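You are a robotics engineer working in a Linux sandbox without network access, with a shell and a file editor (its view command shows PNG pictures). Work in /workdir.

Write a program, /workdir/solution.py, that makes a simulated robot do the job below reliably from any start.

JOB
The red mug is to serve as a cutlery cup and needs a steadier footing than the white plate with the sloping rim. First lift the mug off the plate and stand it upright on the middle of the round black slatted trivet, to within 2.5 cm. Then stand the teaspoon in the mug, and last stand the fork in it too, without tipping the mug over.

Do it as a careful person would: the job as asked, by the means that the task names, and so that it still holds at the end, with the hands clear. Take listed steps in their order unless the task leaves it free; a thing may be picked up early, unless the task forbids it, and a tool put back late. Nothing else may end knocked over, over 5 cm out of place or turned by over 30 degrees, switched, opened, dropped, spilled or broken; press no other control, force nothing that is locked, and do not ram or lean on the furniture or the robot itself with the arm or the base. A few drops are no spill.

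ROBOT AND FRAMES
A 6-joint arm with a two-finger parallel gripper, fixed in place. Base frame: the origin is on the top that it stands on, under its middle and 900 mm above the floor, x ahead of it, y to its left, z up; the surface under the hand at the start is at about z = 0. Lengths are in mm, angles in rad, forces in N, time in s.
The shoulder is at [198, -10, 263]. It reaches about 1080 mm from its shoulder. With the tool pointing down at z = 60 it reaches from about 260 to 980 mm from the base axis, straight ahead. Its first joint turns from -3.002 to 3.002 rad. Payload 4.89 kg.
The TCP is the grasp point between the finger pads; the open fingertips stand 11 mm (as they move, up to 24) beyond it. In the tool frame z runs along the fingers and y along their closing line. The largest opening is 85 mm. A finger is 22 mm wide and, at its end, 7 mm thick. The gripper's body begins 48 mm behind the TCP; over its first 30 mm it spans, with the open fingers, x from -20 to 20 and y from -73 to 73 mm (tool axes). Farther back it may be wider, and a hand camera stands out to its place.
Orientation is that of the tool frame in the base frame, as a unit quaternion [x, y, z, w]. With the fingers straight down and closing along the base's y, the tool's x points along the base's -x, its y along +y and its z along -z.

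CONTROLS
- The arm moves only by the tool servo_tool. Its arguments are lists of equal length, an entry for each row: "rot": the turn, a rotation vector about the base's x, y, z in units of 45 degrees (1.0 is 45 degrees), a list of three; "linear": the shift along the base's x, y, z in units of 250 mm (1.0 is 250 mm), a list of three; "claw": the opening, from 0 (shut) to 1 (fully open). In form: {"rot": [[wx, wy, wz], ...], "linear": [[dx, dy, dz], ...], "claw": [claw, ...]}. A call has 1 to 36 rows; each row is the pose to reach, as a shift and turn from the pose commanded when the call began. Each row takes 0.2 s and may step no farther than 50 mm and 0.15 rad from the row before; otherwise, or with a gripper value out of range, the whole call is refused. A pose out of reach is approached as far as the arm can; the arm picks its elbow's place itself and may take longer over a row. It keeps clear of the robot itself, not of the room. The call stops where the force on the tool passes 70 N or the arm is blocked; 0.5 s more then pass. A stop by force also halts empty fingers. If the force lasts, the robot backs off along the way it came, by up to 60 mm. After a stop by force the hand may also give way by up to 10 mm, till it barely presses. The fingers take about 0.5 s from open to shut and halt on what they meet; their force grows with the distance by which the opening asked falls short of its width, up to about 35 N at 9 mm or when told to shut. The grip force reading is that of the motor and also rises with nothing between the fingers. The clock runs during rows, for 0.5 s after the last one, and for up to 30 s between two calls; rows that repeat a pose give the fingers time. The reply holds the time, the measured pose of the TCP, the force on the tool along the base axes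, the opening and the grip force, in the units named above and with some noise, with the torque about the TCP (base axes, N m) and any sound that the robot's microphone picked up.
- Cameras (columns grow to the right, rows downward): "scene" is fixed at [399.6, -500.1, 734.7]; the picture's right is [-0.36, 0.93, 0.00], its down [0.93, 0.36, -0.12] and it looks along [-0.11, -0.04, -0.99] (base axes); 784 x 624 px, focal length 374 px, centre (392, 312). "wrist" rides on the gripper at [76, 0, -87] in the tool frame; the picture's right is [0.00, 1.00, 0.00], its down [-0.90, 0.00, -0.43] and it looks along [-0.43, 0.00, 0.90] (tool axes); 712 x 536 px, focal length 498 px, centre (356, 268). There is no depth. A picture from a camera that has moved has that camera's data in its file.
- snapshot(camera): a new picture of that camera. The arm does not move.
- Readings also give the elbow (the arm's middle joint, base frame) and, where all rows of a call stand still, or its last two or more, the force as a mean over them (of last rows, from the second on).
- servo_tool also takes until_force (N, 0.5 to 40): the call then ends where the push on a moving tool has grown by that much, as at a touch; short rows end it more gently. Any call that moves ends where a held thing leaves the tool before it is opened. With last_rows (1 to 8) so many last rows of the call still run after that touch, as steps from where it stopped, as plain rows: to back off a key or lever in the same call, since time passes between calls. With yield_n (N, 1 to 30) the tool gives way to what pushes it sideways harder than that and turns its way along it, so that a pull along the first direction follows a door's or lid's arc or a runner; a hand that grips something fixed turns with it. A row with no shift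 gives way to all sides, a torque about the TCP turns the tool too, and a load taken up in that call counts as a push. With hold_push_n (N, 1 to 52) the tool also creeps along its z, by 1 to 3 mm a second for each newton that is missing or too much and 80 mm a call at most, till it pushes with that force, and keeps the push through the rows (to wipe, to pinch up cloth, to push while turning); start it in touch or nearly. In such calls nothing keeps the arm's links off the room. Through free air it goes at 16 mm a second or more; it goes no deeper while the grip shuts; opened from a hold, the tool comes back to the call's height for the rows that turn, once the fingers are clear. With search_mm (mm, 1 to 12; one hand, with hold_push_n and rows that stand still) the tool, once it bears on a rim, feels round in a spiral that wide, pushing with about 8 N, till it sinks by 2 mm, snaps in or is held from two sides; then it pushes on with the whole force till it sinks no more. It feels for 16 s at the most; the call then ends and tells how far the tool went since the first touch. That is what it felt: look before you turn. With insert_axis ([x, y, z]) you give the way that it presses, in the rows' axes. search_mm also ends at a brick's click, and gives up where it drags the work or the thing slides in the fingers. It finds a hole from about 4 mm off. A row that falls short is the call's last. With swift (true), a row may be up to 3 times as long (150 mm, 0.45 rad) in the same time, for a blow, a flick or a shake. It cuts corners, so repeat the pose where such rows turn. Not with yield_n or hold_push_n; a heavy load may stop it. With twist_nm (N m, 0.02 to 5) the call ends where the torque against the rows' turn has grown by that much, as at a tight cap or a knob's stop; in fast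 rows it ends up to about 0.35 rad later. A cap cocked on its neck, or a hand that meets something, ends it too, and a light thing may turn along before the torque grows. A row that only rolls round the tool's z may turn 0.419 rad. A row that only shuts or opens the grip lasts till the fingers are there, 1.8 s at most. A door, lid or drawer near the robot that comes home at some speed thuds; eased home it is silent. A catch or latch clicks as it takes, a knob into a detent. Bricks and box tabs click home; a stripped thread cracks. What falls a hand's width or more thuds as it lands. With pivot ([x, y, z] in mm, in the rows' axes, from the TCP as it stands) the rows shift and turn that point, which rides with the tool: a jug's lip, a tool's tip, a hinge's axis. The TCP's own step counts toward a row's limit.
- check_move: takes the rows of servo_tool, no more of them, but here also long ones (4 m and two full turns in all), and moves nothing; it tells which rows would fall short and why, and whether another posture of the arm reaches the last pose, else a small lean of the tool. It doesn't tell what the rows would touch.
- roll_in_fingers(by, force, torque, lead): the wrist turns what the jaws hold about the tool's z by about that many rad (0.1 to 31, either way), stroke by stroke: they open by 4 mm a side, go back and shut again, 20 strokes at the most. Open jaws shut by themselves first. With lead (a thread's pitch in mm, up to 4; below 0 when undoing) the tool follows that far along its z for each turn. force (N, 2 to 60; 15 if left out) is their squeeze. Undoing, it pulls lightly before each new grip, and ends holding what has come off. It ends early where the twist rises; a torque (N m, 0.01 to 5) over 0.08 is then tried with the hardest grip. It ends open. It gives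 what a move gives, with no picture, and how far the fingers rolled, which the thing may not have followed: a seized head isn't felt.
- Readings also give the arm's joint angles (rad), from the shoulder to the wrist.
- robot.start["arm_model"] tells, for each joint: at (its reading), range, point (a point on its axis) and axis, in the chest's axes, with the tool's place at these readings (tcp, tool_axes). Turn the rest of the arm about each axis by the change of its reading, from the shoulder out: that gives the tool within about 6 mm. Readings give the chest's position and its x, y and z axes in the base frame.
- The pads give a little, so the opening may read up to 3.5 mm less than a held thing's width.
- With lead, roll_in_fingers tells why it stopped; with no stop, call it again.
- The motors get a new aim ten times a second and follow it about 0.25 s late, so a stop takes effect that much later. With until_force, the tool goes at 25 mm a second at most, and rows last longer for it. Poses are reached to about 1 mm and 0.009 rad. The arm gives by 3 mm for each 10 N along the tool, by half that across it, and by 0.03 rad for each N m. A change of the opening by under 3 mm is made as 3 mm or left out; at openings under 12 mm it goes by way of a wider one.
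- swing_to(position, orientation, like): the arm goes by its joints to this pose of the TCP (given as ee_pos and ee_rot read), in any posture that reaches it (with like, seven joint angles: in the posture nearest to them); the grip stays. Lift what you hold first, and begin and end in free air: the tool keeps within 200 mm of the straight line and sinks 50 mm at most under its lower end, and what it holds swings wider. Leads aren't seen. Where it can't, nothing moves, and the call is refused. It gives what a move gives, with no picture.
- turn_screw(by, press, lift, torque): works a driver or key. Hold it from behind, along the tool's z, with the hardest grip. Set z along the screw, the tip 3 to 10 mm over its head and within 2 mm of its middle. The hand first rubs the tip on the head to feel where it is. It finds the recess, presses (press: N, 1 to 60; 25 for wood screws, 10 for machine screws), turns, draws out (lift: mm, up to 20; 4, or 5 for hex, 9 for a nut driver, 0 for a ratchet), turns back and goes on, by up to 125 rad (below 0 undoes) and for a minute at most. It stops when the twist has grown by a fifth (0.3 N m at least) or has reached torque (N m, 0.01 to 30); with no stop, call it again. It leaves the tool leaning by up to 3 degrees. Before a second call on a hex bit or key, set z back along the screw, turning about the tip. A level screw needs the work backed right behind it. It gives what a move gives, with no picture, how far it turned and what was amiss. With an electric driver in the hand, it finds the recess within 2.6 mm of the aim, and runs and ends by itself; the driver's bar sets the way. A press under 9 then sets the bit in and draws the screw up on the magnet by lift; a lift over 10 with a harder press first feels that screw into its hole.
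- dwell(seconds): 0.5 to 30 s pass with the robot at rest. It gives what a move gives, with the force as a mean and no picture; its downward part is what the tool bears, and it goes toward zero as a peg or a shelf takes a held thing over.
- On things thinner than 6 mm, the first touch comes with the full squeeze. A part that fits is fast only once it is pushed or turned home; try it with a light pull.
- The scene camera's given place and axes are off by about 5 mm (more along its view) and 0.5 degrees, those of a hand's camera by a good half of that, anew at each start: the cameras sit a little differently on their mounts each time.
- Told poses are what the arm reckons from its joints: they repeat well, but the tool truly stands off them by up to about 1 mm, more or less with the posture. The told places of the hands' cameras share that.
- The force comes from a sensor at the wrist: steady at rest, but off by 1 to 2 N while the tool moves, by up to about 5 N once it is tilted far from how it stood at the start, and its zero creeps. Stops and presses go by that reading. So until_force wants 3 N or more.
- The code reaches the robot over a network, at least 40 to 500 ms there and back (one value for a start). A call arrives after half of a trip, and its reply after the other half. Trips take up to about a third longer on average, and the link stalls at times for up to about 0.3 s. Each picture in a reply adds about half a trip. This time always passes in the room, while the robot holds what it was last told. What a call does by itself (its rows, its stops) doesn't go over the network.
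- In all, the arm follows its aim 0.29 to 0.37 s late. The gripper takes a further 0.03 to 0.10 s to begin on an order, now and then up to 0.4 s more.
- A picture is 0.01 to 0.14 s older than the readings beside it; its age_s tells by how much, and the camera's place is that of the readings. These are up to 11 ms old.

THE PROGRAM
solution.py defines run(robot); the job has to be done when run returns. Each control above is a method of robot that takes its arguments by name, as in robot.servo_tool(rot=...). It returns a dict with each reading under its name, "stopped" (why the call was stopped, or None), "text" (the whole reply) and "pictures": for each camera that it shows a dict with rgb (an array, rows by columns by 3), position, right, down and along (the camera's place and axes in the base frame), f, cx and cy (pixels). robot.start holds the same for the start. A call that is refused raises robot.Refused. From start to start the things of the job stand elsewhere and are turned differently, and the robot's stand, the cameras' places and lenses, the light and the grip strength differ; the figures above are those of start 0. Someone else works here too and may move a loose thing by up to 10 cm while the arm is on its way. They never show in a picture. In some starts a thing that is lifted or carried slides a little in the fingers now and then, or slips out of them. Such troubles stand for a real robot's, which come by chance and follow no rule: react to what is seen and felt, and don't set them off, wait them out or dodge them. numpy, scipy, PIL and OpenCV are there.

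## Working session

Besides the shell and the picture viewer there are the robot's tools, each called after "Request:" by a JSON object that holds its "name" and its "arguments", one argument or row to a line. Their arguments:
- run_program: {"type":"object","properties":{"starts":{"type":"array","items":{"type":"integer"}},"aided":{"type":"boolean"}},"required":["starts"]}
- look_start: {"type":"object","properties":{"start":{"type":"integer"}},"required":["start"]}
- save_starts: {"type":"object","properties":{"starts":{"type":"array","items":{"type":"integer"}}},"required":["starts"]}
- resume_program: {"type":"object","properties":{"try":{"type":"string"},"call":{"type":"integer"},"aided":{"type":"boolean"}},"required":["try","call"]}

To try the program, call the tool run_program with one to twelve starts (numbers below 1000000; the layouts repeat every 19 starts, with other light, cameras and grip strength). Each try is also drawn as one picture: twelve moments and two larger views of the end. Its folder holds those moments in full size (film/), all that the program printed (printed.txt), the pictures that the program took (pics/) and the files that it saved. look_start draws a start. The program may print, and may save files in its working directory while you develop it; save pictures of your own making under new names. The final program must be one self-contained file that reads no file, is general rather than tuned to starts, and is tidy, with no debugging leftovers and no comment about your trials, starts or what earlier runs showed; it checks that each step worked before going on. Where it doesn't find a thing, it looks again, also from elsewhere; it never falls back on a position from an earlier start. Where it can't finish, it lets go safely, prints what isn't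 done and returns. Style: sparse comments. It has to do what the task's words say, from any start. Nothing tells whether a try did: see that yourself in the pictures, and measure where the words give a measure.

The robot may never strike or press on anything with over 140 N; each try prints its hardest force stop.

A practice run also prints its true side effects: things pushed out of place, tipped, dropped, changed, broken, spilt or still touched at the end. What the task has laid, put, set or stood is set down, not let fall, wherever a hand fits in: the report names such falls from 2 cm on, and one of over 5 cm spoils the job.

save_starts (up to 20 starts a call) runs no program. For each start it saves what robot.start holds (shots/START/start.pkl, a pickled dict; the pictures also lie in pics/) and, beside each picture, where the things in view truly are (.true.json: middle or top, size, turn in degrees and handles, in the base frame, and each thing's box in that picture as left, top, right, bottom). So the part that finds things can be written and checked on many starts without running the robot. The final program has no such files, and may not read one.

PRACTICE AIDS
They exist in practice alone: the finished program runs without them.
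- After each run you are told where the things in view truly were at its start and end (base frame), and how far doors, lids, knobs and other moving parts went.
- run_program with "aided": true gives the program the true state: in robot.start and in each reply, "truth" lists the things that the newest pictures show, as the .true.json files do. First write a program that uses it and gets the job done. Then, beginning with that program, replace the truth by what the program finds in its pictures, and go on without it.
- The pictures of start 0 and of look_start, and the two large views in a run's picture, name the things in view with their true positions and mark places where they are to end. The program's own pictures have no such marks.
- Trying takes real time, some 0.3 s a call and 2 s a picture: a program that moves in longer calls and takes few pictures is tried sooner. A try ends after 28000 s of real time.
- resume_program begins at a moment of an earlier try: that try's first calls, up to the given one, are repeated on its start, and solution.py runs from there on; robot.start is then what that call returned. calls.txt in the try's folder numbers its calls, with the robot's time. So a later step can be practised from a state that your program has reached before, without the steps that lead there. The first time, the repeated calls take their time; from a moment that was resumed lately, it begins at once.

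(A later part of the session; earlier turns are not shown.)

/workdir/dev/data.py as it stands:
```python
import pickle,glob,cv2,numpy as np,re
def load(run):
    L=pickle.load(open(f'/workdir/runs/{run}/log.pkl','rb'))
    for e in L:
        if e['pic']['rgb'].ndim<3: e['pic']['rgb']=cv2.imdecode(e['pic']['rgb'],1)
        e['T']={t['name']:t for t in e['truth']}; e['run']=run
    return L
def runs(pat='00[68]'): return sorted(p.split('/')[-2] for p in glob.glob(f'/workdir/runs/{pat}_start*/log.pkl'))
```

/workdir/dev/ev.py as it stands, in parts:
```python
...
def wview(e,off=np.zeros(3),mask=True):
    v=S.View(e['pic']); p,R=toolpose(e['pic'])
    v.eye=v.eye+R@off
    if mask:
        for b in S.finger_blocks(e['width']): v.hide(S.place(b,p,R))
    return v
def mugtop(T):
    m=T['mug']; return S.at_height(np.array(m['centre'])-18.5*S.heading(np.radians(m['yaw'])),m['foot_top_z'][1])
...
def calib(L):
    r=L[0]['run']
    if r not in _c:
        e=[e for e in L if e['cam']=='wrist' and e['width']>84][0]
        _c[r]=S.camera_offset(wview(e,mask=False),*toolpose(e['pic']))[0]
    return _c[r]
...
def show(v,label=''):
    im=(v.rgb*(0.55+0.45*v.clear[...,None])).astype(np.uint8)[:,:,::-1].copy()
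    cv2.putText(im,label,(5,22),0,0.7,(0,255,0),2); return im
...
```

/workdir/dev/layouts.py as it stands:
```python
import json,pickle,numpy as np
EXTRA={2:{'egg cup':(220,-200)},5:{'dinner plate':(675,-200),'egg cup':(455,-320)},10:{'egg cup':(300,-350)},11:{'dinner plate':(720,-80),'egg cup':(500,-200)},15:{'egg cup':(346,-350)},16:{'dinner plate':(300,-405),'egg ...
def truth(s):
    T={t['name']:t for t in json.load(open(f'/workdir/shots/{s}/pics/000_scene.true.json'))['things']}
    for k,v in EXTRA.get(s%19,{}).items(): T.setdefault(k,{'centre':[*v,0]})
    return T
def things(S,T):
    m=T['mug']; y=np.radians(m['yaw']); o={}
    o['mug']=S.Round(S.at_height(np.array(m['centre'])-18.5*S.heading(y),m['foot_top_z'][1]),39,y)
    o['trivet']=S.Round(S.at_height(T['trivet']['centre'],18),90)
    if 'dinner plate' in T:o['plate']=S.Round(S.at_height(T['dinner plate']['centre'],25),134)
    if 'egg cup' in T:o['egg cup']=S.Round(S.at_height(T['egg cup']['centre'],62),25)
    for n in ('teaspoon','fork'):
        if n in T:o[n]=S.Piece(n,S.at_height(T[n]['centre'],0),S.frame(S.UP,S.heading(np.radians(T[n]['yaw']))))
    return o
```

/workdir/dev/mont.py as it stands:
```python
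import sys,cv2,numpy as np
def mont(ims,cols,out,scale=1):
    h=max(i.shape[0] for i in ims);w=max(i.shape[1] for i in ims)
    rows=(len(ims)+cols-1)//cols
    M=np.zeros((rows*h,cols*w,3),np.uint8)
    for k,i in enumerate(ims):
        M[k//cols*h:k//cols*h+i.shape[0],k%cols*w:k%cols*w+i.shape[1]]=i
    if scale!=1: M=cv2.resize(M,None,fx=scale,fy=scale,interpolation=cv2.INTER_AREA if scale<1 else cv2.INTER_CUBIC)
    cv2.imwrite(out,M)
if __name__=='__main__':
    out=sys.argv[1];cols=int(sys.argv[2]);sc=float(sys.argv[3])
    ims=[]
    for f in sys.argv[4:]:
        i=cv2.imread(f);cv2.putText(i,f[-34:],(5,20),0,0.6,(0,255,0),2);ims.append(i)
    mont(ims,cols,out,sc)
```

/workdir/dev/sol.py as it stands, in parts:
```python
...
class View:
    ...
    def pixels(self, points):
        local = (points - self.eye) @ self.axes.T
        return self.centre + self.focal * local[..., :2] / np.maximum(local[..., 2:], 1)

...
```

View /workdir/dev/a.png

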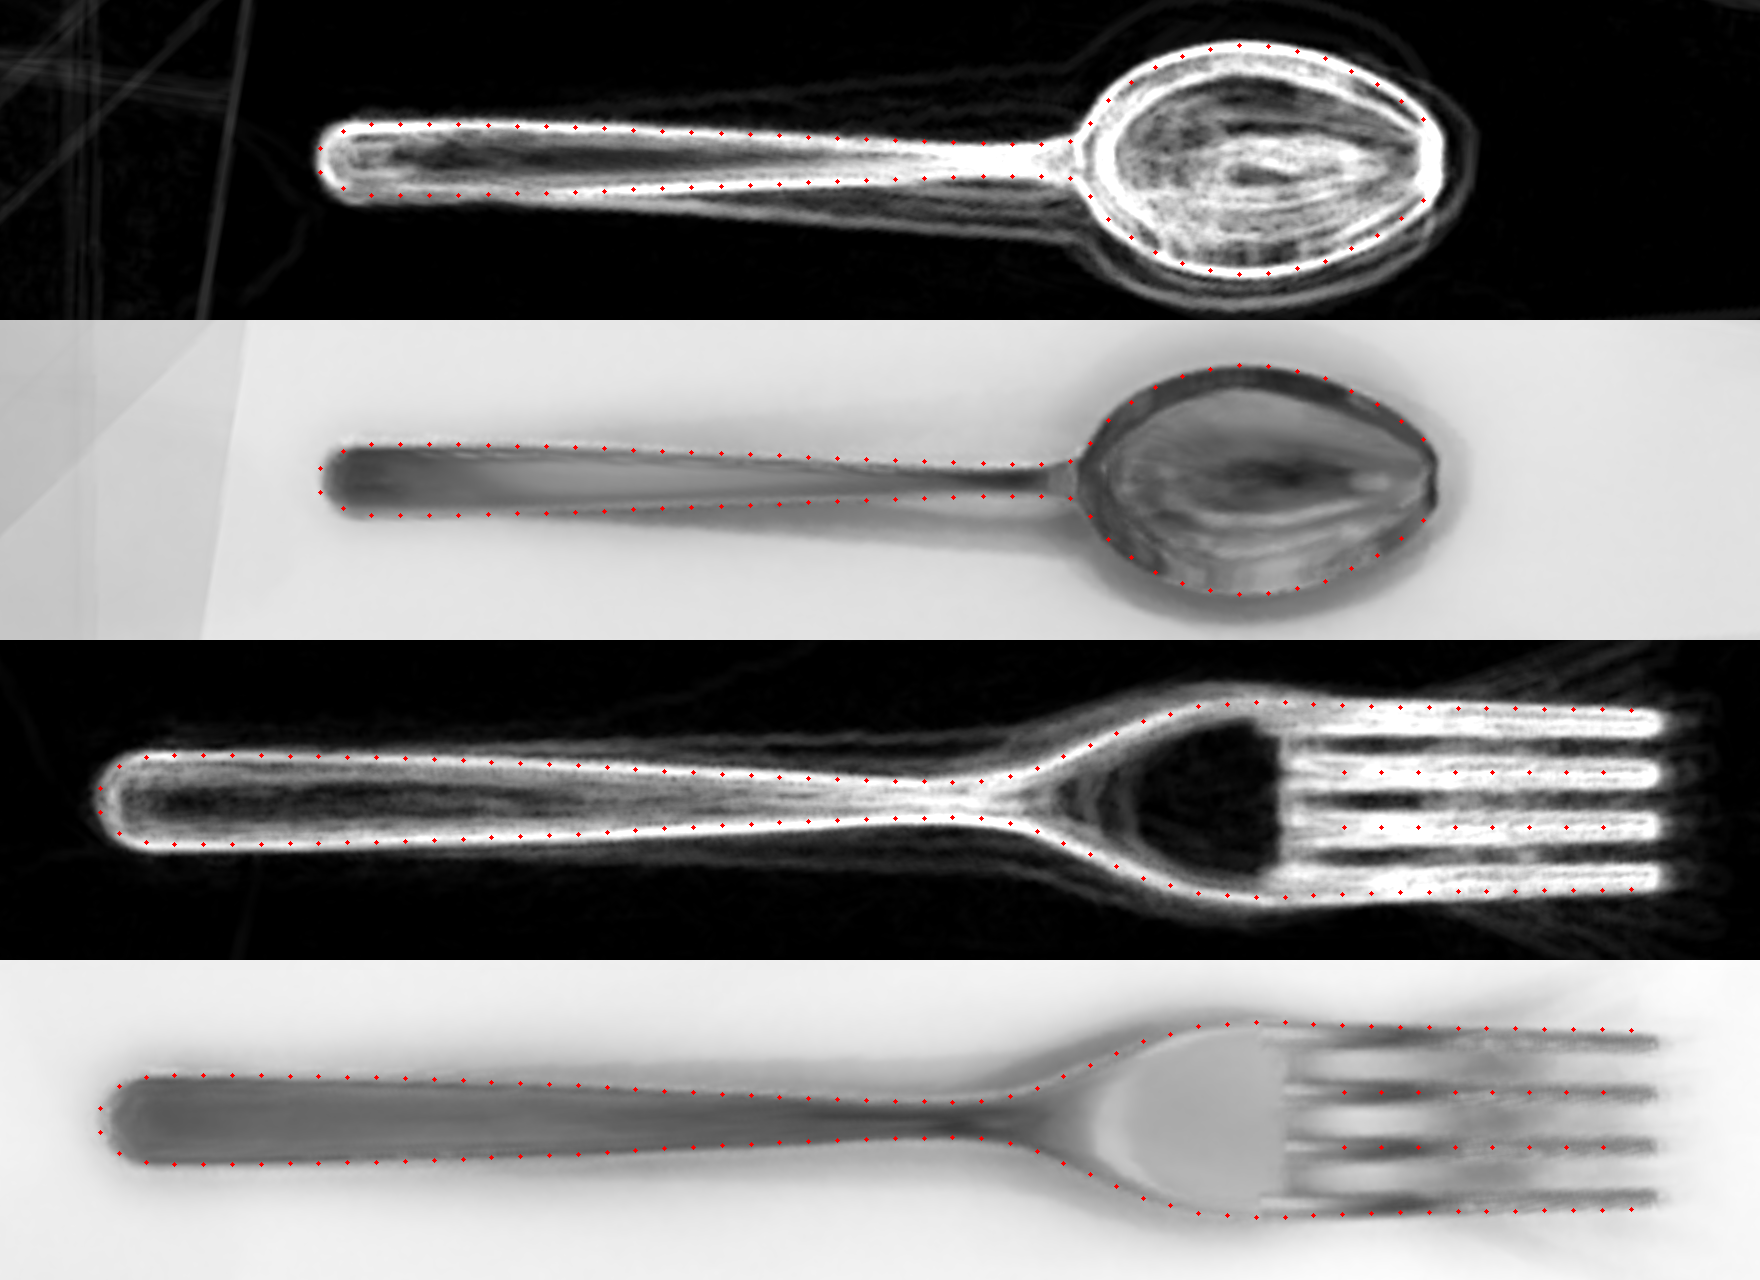

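```bash
cd /workdir/dev; cat > t15.py <<'E'
from ev import *
ims=[]
for r in runs():
    L=load(r)
    for i,e in enumerate(L):
        if e['tag'] in('teaspoon check','fork check'):
            v=wview(e,calib(L)); u=np.clip(v.pixels(mugtop(e['T'])),[170,170],[712-170,536-170]).astype(int)
            im=show(v)[u[1]-170:u[1]+170,u[0]-170:u[0]+170].copy(); cv2.putText(im,f'{r} {i}',(5,22),0,0.6,(0,255,0),2); ims.append(im)
mont(ims,7,'a.png',0.83)
E
python t15.py
```

```text
(no output)
```

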